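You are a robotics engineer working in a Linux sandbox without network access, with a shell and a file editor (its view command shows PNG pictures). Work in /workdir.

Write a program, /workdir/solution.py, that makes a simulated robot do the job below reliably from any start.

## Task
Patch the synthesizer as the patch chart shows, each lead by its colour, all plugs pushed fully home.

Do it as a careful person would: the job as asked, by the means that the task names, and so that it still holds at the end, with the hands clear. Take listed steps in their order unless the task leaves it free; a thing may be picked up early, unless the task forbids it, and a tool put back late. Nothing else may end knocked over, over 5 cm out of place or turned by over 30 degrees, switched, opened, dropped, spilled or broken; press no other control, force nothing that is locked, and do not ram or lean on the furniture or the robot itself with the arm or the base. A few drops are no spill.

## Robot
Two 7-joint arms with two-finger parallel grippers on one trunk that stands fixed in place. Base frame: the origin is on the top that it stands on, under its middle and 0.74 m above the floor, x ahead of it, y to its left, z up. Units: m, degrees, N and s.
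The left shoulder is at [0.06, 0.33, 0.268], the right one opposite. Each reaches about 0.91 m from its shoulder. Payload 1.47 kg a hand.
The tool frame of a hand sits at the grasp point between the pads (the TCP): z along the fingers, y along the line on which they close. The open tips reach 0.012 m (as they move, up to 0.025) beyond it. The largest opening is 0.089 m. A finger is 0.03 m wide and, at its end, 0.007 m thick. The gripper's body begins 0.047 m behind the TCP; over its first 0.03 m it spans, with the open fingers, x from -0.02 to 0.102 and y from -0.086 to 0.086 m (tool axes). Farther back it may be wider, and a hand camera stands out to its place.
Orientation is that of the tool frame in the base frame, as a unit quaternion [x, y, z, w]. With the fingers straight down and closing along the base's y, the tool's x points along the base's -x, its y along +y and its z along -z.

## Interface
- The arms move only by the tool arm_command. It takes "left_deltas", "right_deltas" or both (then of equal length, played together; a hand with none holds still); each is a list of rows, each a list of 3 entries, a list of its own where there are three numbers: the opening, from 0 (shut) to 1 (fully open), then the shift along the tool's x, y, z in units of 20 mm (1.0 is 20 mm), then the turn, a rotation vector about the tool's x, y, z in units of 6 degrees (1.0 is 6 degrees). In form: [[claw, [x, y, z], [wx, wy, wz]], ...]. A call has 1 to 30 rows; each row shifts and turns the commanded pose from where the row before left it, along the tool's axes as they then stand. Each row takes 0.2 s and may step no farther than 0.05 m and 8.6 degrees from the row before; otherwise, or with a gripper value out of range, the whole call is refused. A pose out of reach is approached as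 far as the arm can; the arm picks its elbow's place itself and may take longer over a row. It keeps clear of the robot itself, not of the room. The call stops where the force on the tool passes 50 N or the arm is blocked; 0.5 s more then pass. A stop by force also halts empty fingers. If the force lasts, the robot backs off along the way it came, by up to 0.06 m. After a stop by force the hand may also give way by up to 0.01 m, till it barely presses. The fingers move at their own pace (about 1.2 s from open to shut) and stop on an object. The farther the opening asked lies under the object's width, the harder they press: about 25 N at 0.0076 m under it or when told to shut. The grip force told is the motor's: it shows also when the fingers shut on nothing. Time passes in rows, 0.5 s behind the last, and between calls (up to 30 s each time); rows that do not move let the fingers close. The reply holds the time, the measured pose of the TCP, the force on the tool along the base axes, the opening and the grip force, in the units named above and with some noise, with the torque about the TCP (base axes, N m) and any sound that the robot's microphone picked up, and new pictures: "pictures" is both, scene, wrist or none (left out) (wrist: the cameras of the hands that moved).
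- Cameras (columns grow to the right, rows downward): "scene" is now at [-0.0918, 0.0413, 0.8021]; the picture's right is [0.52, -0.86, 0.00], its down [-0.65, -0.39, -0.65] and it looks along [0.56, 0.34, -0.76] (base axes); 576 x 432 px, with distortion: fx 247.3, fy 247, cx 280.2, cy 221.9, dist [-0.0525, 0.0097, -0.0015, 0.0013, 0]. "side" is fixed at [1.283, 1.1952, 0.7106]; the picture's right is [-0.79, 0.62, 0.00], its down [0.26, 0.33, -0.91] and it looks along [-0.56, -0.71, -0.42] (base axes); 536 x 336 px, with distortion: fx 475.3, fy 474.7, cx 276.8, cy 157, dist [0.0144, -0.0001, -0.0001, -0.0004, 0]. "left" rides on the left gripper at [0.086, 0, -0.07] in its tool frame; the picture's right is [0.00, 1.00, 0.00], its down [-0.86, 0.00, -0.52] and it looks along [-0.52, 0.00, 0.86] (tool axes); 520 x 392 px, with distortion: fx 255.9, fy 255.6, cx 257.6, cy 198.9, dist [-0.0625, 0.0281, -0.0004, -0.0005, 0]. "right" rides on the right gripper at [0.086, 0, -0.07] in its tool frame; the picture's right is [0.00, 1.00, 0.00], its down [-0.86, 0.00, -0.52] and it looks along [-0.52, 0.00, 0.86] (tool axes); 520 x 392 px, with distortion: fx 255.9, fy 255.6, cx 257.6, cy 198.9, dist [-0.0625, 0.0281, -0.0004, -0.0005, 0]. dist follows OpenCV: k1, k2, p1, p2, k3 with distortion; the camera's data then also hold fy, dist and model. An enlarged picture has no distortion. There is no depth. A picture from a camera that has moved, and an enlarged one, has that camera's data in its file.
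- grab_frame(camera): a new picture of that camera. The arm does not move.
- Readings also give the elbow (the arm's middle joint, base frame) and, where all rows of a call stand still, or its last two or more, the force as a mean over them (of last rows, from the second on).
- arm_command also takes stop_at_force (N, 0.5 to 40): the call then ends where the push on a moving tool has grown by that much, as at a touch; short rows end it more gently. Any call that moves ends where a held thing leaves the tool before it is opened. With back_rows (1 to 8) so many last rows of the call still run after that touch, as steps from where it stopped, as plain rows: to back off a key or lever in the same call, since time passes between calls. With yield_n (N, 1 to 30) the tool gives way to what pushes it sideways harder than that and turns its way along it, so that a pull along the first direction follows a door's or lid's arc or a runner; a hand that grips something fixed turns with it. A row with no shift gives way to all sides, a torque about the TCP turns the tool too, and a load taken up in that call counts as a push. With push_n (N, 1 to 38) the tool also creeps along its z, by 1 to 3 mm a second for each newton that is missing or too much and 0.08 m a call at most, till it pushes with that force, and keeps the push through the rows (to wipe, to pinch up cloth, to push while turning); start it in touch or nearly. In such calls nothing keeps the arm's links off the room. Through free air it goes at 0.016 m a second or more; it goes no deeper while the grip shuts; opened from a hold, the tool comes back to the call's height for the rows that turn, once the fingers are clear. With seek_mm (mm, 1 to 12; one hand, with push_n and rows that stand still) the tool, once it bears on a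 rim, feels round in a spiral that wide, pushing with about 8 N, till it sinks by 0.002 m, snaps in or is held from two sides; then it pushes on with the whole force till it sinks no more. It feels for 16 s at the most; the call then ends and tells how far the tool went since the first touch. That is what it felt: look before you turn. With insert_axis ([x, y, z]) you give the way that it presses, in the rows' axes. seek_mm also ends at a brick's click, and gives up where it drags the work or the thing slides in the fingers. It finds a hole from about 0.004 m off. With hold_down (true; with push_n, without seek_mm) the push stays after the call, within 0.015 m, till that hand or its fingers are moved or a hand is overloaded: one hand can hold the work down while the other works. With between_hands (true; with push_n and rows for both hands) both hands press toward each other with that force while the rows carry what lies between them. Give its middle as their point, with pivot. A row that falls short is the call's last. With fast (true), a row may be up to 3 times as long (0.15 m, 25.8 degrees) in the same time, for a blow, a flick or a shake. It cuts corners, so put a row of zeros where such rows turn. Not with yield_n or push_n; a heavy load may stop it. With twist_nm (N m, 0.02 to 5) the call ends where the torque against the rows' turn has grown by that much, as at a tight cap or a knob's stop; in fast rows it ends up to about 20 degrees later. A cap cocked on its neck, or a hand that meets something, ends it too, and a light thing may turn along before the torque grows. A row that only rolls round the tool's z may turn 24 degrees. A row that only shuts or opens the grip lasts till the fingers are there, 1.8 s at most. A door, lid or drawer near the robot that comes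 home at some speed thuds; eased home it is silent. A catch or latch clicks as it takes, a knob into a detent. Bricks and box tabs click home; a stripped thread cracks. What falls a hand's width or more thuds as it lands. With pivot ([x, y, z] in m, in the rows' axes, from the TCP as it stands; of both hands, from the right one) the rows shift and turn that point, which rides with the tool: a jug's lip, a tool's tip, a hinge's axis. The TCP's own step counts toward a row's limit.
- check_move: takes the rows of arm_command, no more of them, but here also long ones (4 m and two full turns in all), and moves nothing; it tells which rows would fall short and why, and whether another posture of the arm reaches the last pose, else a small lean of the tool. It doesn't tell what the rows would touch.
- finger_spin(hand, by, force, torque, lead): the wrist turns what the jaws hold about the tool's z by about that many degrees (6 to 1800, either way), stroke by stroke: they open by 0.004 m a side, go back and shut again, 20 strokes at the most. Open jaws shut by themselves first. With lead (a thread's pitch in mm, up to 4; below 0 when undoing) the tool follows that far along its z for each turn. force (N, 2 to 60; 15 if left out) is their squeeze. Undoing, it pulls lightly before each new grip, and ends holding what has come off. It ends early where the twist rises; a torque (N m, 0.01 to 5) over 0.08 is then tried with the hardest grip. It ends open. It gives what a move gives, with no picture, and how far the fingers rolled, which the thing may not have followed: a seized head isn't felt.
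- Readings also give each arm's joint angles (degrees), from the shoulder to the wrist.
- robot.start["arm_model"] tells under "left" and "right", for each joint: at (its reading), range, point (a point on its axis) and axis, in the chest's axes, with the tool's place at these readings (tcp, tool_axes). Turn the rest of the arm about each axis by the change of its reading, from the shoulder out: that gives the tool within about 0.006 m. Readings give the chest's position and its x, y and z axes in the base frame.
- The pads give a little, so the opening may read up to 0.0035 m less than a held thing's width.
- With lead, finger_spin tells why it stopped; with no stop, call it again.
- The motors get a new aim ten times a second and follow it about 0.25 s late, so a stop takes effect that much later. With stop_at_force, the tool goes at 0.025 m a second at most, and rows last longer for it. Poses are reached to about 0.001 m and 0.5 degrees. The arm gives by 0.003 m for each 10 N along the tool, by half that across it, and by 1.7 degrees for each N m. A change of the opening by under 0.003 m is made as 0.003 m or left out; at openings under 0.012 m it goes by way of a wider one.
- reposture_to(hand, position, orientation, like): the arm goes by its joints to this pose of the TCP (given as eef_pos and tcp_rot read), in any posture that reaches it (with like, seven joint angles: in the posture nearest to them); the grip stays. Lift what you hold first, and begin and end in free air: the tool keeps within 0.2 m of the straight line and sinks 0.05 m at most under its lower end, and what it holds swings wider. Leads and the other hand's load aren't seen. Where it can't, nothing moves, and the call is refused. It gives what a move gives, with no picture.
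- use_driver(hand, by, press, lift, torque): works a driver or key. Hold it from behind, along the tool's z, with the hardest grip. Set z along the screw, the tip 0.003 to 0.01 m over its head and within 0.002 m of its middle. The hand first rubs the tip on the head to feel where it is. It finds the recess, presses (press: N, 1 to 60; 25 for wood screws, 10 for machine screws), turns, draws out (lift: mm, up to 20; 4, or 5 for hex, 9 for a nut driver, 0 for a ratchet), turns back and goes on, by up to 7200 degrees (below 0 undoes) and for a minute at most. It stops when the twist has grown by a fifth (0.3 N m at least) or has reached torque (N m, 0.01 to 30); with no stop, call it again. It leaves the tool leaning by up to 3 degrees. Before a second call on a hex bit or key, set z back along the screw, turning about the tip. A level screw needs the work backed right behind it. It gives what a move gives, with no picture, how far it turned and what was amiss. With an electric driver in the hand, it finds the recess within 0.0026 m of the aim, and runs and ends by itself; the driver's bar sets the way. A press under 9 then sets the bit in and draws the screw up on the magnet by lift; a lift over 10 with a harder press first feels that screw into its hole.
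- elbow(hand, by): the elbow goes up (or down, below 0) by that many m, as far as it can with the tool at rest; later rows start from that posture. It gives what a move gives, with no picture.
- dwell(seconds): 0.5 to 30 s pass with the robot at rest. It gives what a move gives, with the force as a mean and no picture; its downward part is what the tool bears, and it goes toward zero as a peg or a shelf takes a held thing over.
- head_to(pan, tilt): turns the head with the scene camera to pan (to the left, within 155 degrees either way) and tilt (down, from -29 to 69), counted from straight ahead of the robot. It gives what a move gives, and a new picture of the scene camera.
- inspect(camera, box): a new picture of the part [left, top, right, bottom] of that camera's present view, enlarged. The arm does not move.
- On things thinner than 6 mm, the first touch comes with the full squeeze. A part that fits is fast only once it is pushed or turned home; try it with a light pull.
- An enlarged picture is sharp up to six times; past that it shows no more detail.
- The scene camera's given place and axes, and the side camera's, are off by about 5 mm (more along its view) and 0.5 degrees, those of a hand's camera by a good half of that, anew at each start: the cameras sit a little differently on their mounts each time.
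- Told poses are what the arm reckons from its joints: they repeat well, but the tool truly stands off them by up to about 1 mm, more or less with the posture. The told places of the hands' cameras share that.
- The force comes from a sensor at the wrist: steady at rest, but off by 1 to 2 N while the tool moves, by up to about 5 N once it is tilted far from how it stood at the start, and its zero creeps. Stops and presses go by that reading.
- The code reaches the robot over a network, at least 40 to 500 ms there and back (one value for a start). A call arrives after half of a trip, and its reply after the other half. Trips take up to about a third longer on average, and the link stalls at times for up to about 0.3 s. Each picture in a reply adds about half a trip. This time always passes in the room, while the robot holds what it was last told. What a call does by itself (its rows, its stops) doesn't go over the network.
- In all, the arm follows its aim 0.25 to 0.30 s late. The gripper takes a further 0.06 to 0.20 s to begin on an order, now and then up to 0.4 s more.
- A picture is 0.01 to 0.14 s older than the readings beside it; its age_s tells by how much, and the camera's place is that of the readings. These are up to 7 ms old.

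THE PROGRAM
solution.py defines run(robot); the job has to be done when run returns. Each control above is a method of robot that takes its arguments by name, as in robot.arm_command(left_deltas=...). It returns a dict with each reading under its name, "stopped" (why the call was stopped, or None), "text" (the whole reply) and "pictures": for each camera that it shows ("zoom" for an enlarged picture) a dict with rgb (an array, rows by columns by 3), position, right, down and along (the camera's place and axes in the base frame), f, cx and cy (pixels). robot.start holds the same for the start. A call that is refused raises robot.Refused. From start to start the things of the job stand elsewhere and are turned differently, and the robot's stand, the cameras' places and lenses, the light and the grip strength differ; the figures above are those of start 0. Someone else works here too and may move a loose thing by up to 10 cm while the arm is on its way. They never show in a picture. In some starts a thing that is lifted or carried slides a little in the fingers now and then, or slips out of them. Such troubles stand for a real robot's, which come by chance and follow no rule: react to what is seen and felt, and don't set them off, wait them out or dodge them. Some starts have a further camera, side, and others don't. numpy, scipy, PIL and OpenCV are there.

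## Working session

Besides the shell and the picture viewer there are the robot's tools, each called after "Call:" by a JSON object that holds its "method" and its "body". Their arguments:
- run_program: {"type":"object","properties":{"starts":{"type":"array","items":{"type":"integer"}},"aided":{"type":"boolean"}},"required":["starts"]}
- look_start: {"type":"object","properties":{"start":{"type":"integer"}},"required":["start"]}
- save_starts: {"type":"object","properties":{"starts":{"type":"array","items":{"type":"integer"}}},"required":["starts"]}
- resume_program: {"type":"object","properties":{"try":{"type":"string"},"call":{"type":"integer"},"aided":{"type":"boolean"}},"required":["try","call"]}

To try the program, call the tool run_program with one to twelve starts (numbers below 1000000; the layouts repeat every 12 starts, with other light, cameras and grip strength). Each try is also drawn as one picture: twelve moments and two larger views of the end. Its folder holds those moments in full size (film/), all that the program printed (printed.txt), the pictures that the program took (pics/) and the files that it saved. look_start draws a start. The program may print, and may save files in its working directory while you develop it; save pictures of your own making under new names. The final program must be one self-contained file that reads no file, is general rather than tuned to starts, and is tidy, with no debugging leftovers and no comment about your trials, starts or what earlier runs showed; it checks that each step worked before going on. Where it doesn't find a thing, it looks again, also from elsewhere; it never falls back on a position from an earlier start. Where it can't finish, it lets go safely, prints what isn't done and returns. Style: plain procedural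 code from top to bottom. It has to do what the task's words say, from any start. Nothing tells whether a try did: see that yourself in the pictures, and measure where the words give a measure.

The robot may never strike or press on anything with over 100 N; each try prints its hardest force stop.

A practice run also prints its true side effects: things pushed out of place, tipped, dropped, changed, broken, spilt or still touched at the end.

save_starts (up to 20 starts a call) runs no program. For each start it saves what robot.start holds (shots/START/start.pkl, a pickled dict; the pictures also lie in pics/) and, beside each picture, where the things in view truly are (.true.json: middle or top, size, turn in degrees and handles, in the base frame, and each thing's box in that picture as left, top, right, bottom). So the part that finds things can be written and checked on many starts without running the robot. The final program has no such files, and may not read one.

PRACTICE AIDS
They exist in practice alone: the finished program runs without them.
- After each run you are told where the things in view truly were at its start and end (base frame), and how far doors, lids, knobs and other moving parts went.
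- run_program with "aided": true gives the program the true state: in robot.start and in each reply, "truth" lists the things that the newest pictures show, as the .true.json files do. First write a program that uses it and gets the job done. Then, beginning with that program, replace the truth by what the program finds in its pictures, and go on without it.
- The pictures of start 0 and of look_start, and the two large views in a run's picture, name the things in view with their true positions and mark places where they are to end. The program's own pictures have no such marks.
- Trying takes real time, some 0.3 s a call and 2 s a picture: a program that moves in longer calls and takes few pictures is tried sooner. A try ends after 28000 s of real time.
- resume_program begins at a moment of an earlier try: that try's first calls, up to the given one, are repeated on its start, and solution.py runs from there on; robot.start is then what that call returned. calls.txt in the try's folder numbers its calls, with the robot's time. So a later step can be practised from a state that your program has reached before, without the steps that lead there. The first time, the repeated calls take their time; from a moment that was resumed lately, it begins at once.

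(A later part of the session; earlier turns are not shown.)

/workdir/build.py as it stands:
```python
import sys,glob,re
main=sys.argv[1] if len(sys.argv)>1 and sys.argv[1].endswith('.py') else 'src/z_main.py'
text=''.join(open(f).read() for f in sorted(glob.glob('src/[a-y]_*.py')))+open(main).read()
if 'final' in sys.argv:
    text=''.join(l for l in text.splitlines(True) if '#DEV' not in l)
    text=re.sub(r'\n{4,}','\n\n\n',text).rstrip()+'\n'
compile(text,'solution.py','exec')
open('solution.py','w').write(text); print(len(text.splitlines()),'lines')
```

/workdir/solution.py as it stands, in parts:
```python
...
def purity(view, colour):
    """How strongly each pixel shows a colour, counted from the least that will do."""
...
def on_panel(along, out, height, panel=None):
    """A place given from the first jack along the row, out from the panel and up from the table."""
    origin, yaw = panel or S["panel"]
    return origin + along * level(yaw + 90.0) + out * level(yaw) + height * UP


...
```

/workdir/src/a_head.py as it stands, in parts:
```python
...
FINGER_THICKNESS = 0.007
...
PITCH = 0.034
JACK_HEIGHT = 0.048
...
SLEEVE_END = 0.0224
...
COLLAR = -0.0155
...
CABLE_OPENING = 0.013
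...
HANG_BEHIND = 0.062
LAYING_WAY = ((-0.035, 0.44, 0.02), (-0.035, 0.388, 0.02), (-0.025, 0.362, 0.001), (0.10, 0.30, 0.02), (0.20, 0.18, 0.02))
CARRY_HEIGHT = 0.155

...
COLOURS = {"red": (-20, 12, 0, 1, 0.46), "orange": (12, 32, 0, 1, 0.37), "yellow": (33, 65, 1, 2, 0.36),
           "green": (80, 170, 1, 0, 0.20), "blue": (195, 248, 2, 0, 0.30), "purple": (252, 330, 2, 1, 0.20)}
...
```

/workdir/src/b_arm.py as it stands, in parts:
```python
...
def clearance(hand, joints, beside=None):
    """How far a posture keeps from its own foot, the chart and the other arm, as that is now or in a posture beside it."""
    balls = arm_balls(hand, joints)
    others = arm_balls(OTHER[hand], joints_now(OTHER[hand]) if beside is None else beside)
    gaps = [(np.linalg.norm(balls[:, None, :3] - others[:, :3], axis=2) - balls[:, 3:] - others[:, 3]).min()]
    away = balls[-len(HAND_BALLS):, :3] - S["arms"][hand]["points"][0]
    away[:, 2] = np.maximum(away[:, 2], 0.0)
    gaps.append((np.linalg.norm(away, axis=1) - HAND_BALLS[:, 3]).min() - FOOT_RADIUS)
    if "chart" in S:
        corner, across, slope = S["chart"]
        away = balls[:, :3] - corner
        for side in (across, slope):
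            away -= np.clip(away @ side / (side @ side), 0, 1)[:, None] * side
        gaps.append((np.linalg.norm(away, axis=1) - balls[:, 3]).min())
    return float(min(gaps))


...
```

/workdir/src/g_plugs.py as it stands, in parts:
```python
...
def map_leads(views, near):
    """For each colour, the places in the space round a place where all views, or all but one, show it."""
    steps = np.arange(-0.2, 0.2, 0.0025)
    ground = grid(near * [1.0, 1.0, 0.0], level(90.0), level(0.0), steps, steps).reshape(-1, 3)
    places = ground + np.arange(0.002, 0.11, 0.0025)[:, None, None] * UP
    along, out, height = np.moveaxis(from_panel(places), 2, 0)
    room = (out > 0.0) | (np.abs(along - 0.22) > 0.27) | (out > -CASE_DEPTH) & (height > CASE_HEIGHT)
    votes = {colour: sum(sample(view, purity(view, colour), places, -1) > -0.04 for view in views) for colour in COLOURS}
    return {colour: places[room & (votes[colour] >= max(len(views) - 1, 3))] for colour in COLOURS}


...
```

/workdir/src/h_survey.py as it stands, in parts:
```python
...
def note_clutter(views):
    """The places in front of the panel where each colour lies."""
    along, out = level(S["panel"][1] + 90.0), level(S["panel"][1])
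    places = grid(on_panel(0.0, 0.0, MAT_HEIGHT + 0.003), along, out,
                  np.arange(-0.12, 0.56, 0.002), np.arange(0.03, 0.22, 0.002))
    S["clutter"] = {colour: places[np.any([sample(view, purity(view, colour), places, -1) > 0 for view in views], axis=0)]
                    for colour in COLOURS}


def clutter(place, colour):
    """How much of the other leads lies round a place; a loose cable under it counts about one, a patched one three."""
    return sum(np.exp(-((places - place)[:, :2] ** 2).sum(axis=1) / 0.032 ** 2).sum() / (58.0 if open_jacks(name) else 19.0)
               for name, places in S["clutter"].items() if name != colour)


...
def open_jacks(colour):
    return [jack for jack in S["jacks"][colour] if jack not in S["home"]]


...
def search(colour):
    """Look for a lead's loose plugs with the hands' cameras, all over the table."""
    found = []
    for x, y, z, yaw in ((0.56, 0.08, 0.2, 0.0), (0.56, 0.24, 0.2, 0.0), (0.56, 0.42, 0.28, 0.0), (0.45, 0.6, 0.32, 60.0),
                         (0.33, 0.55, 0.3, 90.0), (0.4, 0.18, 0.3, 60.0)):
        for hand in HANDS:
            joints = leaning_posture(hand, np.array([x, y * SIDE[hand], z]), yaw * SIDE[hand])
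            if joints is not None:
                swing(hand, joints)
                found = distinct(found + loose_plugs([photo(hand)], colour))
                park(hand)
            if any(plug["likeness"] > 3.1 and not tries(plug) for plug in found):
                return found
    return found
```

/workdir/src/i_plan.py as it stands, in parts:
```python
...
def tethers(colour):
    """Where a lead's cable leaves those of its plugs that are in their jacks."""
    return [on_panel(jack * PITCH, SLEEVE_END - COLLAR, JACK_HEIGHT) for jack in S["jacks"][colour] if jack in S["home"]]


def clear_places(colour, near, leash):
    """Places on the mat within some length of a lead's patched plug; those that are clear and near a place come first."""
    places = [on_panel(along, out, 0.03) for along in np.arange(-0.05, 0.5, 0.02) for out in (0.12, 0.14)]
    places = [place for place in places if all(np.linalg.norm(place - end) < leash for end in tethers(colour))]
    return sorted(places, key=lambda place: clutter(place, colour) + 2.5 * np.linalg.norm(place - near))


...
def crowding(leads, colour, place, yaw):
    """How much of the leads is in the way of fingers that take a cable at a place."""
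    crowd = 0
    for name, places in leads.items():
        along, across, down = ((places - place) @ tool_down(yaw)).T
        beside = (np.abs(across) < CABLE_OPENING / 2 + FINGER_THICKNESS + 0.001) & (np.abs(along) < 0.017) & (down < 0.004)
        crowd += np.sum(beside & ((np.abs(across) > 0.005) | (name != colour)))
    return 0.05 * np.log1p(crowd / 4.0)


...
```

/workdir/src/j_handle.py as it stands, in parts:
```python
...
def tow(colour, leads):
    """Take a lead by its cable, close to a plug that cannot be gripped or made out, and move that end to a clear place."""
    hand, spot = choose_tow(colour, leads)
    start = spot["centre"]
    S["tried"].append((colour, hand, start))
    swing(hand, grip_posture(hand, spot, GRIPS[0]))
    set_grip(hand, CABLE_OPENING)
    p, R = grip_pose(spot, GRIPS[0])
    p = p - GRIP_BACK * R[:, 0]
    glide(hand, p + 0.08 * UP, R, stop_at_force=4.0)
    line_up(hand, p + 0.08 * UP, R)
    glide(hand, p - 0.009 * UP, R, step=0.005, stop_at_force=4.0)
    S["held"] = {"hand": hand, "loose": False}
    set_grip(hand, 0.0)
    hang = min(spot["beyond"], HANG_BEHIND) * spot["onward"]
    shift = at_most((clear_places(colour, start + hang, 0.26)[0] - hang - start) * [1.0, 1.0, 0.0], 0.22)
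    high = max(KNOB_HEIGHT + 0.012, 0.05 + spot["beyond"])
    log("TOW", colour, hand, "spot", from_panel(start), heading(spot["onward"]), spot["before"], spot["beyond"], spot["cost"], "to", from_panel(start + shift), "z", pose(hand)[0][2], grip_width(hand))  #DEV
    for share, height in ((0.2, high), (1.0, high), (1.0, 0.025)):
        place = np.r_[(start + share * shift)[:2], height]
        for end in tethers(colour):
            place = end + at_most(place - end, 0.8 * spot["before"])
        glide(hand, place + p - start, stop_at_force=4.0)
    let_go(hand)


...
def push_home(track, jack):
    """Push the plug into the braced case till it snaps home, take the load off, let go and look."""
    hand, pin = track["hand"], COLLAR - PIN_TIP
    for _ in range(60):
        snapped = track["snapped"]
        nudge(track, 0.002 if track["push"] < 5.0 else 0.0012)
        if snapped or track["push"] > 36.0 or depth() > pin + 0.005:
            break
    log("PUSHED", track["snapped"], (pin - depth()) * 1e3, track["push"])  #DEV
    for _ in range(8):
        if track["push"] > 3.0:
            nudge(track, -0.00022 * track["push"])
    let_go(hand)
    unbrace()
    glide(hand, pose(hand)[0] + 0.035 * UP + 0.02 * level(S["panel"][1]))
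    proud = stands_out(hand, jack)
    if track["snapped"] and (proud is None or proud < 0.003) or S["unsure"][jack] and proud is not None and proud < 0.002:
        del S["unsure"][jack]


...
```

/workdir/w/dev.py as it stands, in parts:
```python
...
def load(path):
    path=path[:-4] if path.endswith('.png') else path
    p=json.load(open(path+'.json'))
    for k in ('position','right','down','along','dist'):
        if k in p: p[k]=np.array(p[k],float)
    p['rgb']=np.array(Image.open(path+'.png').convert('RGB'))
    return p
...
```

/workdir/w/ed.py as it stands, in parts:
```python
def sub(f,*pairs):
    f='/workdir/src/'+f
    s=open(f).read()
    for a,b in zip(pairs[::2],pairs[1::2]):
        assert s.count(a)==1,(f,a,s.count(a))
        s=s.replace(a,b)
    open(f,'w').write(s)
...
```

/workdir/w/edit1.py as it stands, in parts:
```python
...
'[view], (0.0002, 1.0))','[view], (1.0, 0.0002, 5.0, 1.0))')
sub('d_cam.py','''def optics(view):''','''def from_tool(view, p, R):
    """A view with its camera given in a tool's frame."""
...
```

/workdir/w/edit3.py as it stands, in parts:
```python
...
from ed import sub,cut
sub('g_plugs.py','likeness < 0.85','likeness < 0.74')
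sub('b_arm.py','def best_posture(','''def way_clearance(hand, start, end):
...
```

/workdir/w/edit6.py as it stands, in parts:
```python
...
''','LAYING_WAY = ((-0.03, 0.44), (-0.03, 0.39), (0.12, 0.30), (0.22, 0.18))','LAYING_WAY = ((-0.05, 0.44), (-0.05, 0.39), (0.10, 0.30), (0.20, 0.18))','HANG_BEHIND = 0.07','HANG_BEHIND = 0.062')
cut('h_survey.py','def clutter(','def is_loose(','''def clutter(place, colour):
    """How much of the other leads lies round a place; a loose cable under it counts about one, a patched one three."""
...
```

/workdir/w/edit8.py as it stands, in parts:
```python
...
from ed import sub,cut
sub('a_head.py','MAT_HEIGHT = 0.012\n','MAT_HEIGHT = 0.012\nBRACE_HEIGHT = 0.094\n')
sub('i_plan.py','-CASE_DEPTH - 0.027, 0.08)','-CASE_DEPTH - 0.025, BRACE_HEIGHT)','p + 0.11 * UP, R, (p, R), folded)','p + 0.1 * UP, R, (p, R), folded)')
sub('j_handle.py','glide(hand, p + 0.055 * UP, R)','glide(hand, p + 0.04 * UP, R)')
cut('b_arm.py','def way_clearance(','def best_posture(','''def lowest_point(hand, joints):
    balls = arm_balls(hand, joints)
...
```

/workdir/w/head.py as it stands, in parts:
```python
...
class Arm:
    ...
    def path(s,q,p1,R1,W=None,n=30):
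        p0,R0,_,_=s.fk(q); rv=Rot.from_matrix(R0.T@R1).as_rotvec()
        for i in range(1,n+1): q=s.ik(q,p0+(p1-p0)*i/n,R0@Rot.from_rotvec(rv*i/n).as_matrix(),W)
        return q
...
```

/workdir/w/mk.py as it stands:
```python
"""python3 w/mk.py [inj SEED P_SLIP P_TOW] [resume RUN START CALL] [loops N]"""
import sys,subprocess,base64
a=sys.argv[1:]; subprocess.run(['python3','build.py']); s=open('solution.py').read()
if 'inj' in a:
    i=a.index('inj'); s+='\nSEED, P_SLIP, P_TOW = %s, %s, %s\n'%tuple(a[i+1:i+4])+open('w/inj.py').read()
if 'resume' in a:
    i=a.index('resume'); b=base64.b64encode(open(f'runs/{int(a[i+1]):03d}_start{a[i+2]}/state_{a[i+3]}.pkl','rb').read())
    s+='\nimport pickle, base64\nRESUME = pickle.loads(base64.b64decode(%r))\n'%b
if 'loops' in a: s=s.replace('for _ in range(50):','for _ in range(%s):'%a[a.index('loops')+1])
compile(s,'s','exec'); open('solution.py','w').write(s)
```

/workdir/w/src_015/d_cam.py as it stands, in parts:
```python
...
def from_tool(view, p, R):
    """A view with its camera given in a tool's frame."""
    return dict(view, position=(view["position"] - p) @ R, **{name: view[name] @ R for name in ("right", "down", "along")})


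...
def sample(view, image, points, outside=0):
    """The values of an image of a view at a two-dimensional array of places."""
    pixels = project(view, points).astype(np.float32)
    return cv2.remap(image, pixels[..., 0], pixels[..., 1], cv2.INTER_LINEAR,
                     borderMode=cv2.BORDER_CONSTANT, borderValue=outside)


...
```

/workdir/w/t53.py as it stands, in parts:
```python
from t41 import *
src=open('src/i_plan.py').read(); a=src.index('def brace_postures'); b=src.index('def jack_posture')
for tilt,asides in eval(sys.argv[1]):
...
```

```bash
cd /workdir; python3 - <<'E'
import sys; sys.path.insert(0,'w')
from ed import sub,cut
sub('a_head.py','''LAYING_WAY = ((-0.035, 0.44, 0.02), (-0.035, 0.388, 0.02), (-0.025, 0.362, 0.001), (0.10, 0.30, 0.02), (0.20, 0.18, 0.02))''',
'''LAYING_WAY = ((-0.035, 0.44, 0.02), (-0.035, 0.388, 0.02), (-0.025, 0.362, 0.001), (0.10, 0.30, 0.02),
              (0.20, 0.18, 0.02))''')
sub('b_arm.py','''"""How far a posture keeps from its own foot, the chart and the other arm, as that is now or in a posture beside it."""''',
'''"""How far a posture keeps from its own foot, the chart and the other arm, as that stands now or is to stand."""''')
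sub('d_cam.py','''    return dict(view, position=(view["position"] - p) @ R, **{name: view[name] @ R for name in ("right", "down", "along")})''',
'''    axes = {name: view[name] @ R for name in ("right", "down", "along")}
    return dict(view, position=(view["position"] - p) @ R, **axes)''')
sub('g_plugs.py','''    votes = {colour: sum(sample(view, purity(view, colour), places, -1) > -0.04 for view in views) for colour in COLOURS}''',
'''    votes = {colour: sum(sample(view, purity(view, colour), places, -1) > -0.04 for view in views)
             for colour in COLOURS}''')
sub('h_survey.py','''    S["clutter"] = {colour: places[np.any([sample(view, purity(view, colour), places, -1) > 0 for view in views], axis=0)]
                    for colour in COLOURS}''',
'''    S["clutter"] = {}
    for colour in COLOURS:
        seen = [sample(view, purity(view, colour), places, -1) > 0 for view in views]
        S["clutter"][colour] = places[np.any(seen, axis=0)]''',
'''    return sum(np.exp(-((places - place)[:, :2] ** 2).sum(axis=1) / 0.032 ** 2).sum() / (58.0 if open_jacks(name) else 19.0)
               for name, places in S["clutter"].items() if name != colour)''',
'''    total = 0.0
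    for name, places in S["clutter"].items():
        if name != colour:
            nearness = np.exp(-((places - place)[:, :2] ** 2).sum(axis=1) / 0.032 ** 2)
            total += nearness.sum() / (58.0 if open_jacks(name) else 19.0)
    return total''',
'''((0.56, 0.08, 0.2, 0.0), (0.56, 0.24, 0.2, 0.0), (0.56, 0.42, 0.28, 0.0), (0.45, 0.6, 0.32, 60.0),
                         (0.33, 0.55, 0.3, 90.0),''','''((0.56, 0.08, 0.2, 0.0), (0.56, 0.24, 0.2, 0.0), (0.56, 0.42, 0.28, 0.0),
                         (0.45, 0.6, 0.32, 60.0), (0.33, 0.55, 0.3, 90.0),''')
sub('i_plan.py','''    return [on_panel(jack * PITCH, SLEEVE_END - COLLAR, JACK_HEIGHT) for jack in S["jacks"][colour] if jack in S["home"]]''',
'''    return [on_panel(jack * PITCH, SLEEVE_END - COLLAR, JACK_HEIGHT)
            for jack in S["jacks"][colour] if jack in S["home"]]''',
'''"""Places on the mat within some length of a lead's patched plug; those that are clear and near a place come first."""''',
'''"""Places on the mat within some length of a lead's patched plug; clear ones near a place come first."""''',
'''        beside = (np.abs(across) < CABLE_OPENING / 2 + FINGER_THICKNESS + 0.001) & (np.abs(along) < 0.017) & (down < 0.004)
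''','''        beside = (np.abs(across) < CABLE_OPENING / 2 + FINGER_THICKNESS + 0.001) & (np.abs(along) < 0.017)
''','''np.sum(beside & ((np.abs(across)''','''np.sum(beside & (down < 0.004) & ((np.abs(across)''')
sub('j_handle.py','''"""Take a lead by its cable, close to a plug that cannot be gripped or made out, and move that end to a clear place."""''',
'''"""Take a lead by its cable, near a plug that cannot be gripped or made out, and move that end to a clear place."""''',
'''    if track["snapped"] and (proud is None or proud < 0.003) or S["unsure"][jack] and proud is not None and proud < 0.002:
        del S["unsure"][jack]
''','''    snapped_home = track["snapped"] and (proud is None or proud < 0.003)
    was_home = S["unsure"][jack] > 0 and proud is not None and proud < 0.002
    if snapped_home or was_home:
        del S["unsure"][jack]
''')
E
python3 build.py final; awk 'length>120' solution.py; grep -n "#" solution.py | grep -v "^[0-9]*:# ---" | cut -c1-140; python3 build.py; cat > w/move_case.txt <<'E'
E
python3 - <<'E'
import pickle,base64
S=pickle.load(open('/workdir/runs/027_start16943/state_562.pkl','rb')); S['home'][8]='yellow'; S['unsure'][8]=0; S['claw']={'left':0.0,'right':0.021/0.089}
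pickle.dump(S,open('/workdir/runs/027_start16943/state_632.pkl','wb'))
E
python3 w/mk.py resume 27 16943 632 loops 2
```

```text
1700 lines
22:# The hand, with balls (x, y, z and radius) that fill its body and the corners of its underside, and the arm's foot.
35:# The synthesizer. Places on it are given along the row of jacks, out from the panel and up.
46:# The chart, from the middle of its row of dots.
53:# A plug, along its axis from the middle of its barrel; the cable leaves on the plus side.
63:# The grip on a plug: the opening before and after it, and the TCP behind and above the barrel's middle.
70:# The ways to take a plug, the best first: the hand's roll round the plug, and whether the wrist is folded under.
73:# A lead that hangs by one plug: how far behind the TCP the other one hangs, and the way that lays it down
74:# stretched out, as distances from the place where that plug comes to lie, heights of the TCP and lengths of
75:# the steps. It touches down slowly, so that the mat brakes its swing.
81:# For each colour: its range of hues, the channel that is strong in it, the one that is weak, and
82:# by what share of the brightness they differ at least.
86:# What is known so far: the last readings, the arms, the chart, the panel and the leads.
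1750 lines
1750 lines
```

Call:
{"method": "resume_program", "body": {"try": "027_start16943", "call": 632, "aided": true}}

```text
start 16943: the program ran to its end; ended at 1039 s after 141 calls; force stops 1, the hardest at 88 N; side effects: none; picture: runs/034_start16943/film.png
truly, at the start (base frame, m): red patch lead middle [0.451, 0.545, 0.003]; red patch plug middle [0.467, 0.434, 0.007], turned -29.0 degrees; red patch plug middle [0.431, 0.435, 0.007], turned -172.0 degrees; yellow patch lead middle [0.612, -0.136, 0.015]; yellow patch plug middle [0.63, -0.247, 0.019], turned -8.0 degrees; yellow patch plug middle [0.594, -0.247, 0.019], turned -169.0 degrees; blue patch lead middle [0.613, 0.184, 0.015]; blue patch plug middle [0.631, 0.073, 0.019], turned -15.0 degrees; blue patch plug middle [0.595, 0.073, 0.019], turned -146.0 degrees; green patch lead middle [0.538, 0.184, 0.015]; green patch plug middle [0.556, 0.073, 0.019], turned -14.0 degrees; green patch plug middle [0.52, 0.073, 0.019], turned -161.0 degrees; orange patch lead middle [0.204, 0.523, 0.003]; orange patch plug middle [0.272, 0.433, 0.007], turned 19.0 degrees; orange patch plug middle [0.241, 0.416, 0.007], turned -140.0 degrees; purple patch lead middle [0.537, -0.136, 0.015]
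truly, at the end (base frame, m): red patch lead middle [0.451, 0.545, 0.003]; red patch plug middle [0.467, 0.434, 0.007], turned -29.0 degrees; red patch plug middle [0.431, 0.435, 0.007], turned -172.0 degrees; yellow patch lead middle [0.512, -0.091, 0.044]; yellow patch plug middle [0.408, -0.196, 0.048], turned -97.0 degrees; blue patch lead middle [0.529, -0.124, 0.03]; blue patch plug middle [0.418, -0.129, 0.048], turned 94.0 degrees; blue patch plug middle [0.423, -0.096, 0.048], turned 83.0 degrees; green patch lead middle [0.539, -0.053, 0.035]; green patch plug middle [0.428, -0.062, 0.048], turned -100.0 degrees; orange patch lead middle [0.204, 0.523, 0.003]; orange patch plug middle [0.272, 0.433, 0.007], turned 19.0 degrees; orange patch plug middle [0.241, 0.416, 0.007], turned -140.0 degrees; purple patch lead middle [0.546, 0.089, 0.035]; purple patch plug middle [0.449, 0.072, 0.048], turned 87.0 degrees; purple patch plug middle [0.459, 0.14, 0.048], turned -99.0 degrees
Not done: no red plug is in jack 1; no red plug is in jack 3; no orange plug is in jack 7; no orange plug is in jack 11.
```

```bash
cd /workdir; R=$(ls runs | tail -1 | cut -c1-3); grep -E "JOB|SETBACK|PUSHED|SEAT|SYNTH|BRACE|panel|held" runs/${R}_start16943/log.txt | cut -c1-170
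```

```text
 857.7 SYNTH MOVED (array([ 0.40482474, -0.2301276 ,  0.        ]), -8.0) (array([ 0.449, -0.234,  0.   ]), 0.0)
 863.8 panel [0.4014, -0.2303, -0.0001, -8.1524] [(1, -0.0, -0.1), (2, 0.1, 0.1), (6, -0.0, -0.0), (10, -0.1, 0.1), (12, -0.0, -0.0), (13, 0.1, -0.1)]
 863.8 SEAT 8 [-1.672, 24.6017, 0.0007] 1.0
 872.7 held [-4.0232, 0.0515, 20.3449] 1.8795 1.0 0.2669 was [-4.8659, 0.0, 20.3305] -0.335
 884.6 BRACE 0.272 [0.2225, -0.1241, 0.0941] [-0.2, -0.7, -0.2]
 909.7 PUSHED True 3.0592 16.3202
 919.0 panel [0.4016, -0.2299, -0.0001, -8.1238] [(2, 0.1, 0.0), (6, -0.3, 0.1), (10, -0.0, -0.1), (12, 0.0, -0.0), (13, 0.1, -0.0)]
 919.0 SEAT 8 [-0.6564, -0.0819, 0.0078] 1.0
 928.1 JOB yellow right 1 (0.0, False) [0.5867, -0.1784, 0.013] None
 949.4 held [-6.1423, 0.0511, 19.7465] 1.466 1.0 0.1809 was [-6.0117, 0.0, 19.7763] 0.5176
 961.9 panel [0.3989, -0.2287, 0.0017, -8.147] [(0, -0.0, 0.0), (2, 0.1, -0.0), (6, -0.0, -0.1)]
 966.5 panel [0.3962, -0.2286, 0.0002, -8.4882] [(1, -0.0, -0.0)]
 966.5 held [-7.2704, -0.0639, 19.7173] 2.5334 1.0 0.5734 was [-6.1423, 0.0511, 19.7465] 1.466
 980.0    #656 arm R [0.4425, -0.2012, 0.0699] [56, 3, -36, 144, 1, 30, 26] F [1.7, -0.4, -0.3] 0.014 stopped in row 3 (right hand): it sank and bears again, or is held f
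 994.2 BRACE 0.034 [0.0832, -0.1199, 0.0941] [-1.1, -0.3, 0.7]
1018.8 PUSHED True -0.25 15.4232
1029.0 panel [0.3986, -0.2283, 0.0011, -8.2196] [(2, -0.1, 0.0), (6, 0.1, -0.0)]
1029.0 SEAT 1 [-0.6169, -1.2006, 0.0099] 1.0
```

```bash
cd /workdir; python3 build.py final; grep -nE "DEV|RESUME|truth|log\(|open\(|pickle" solution.py; cp solution.py w/final_v1.py; python3 -c "
s=[20412,31465,42518,53571,64624,75677,86730,97783,108836,119889,130942,141995]; print([v%12 for v in s])"
```

```text
1700 lines
[0, 1, 2, 3, 4, 5, 6, 7, 8, 9, 10, 11]
```

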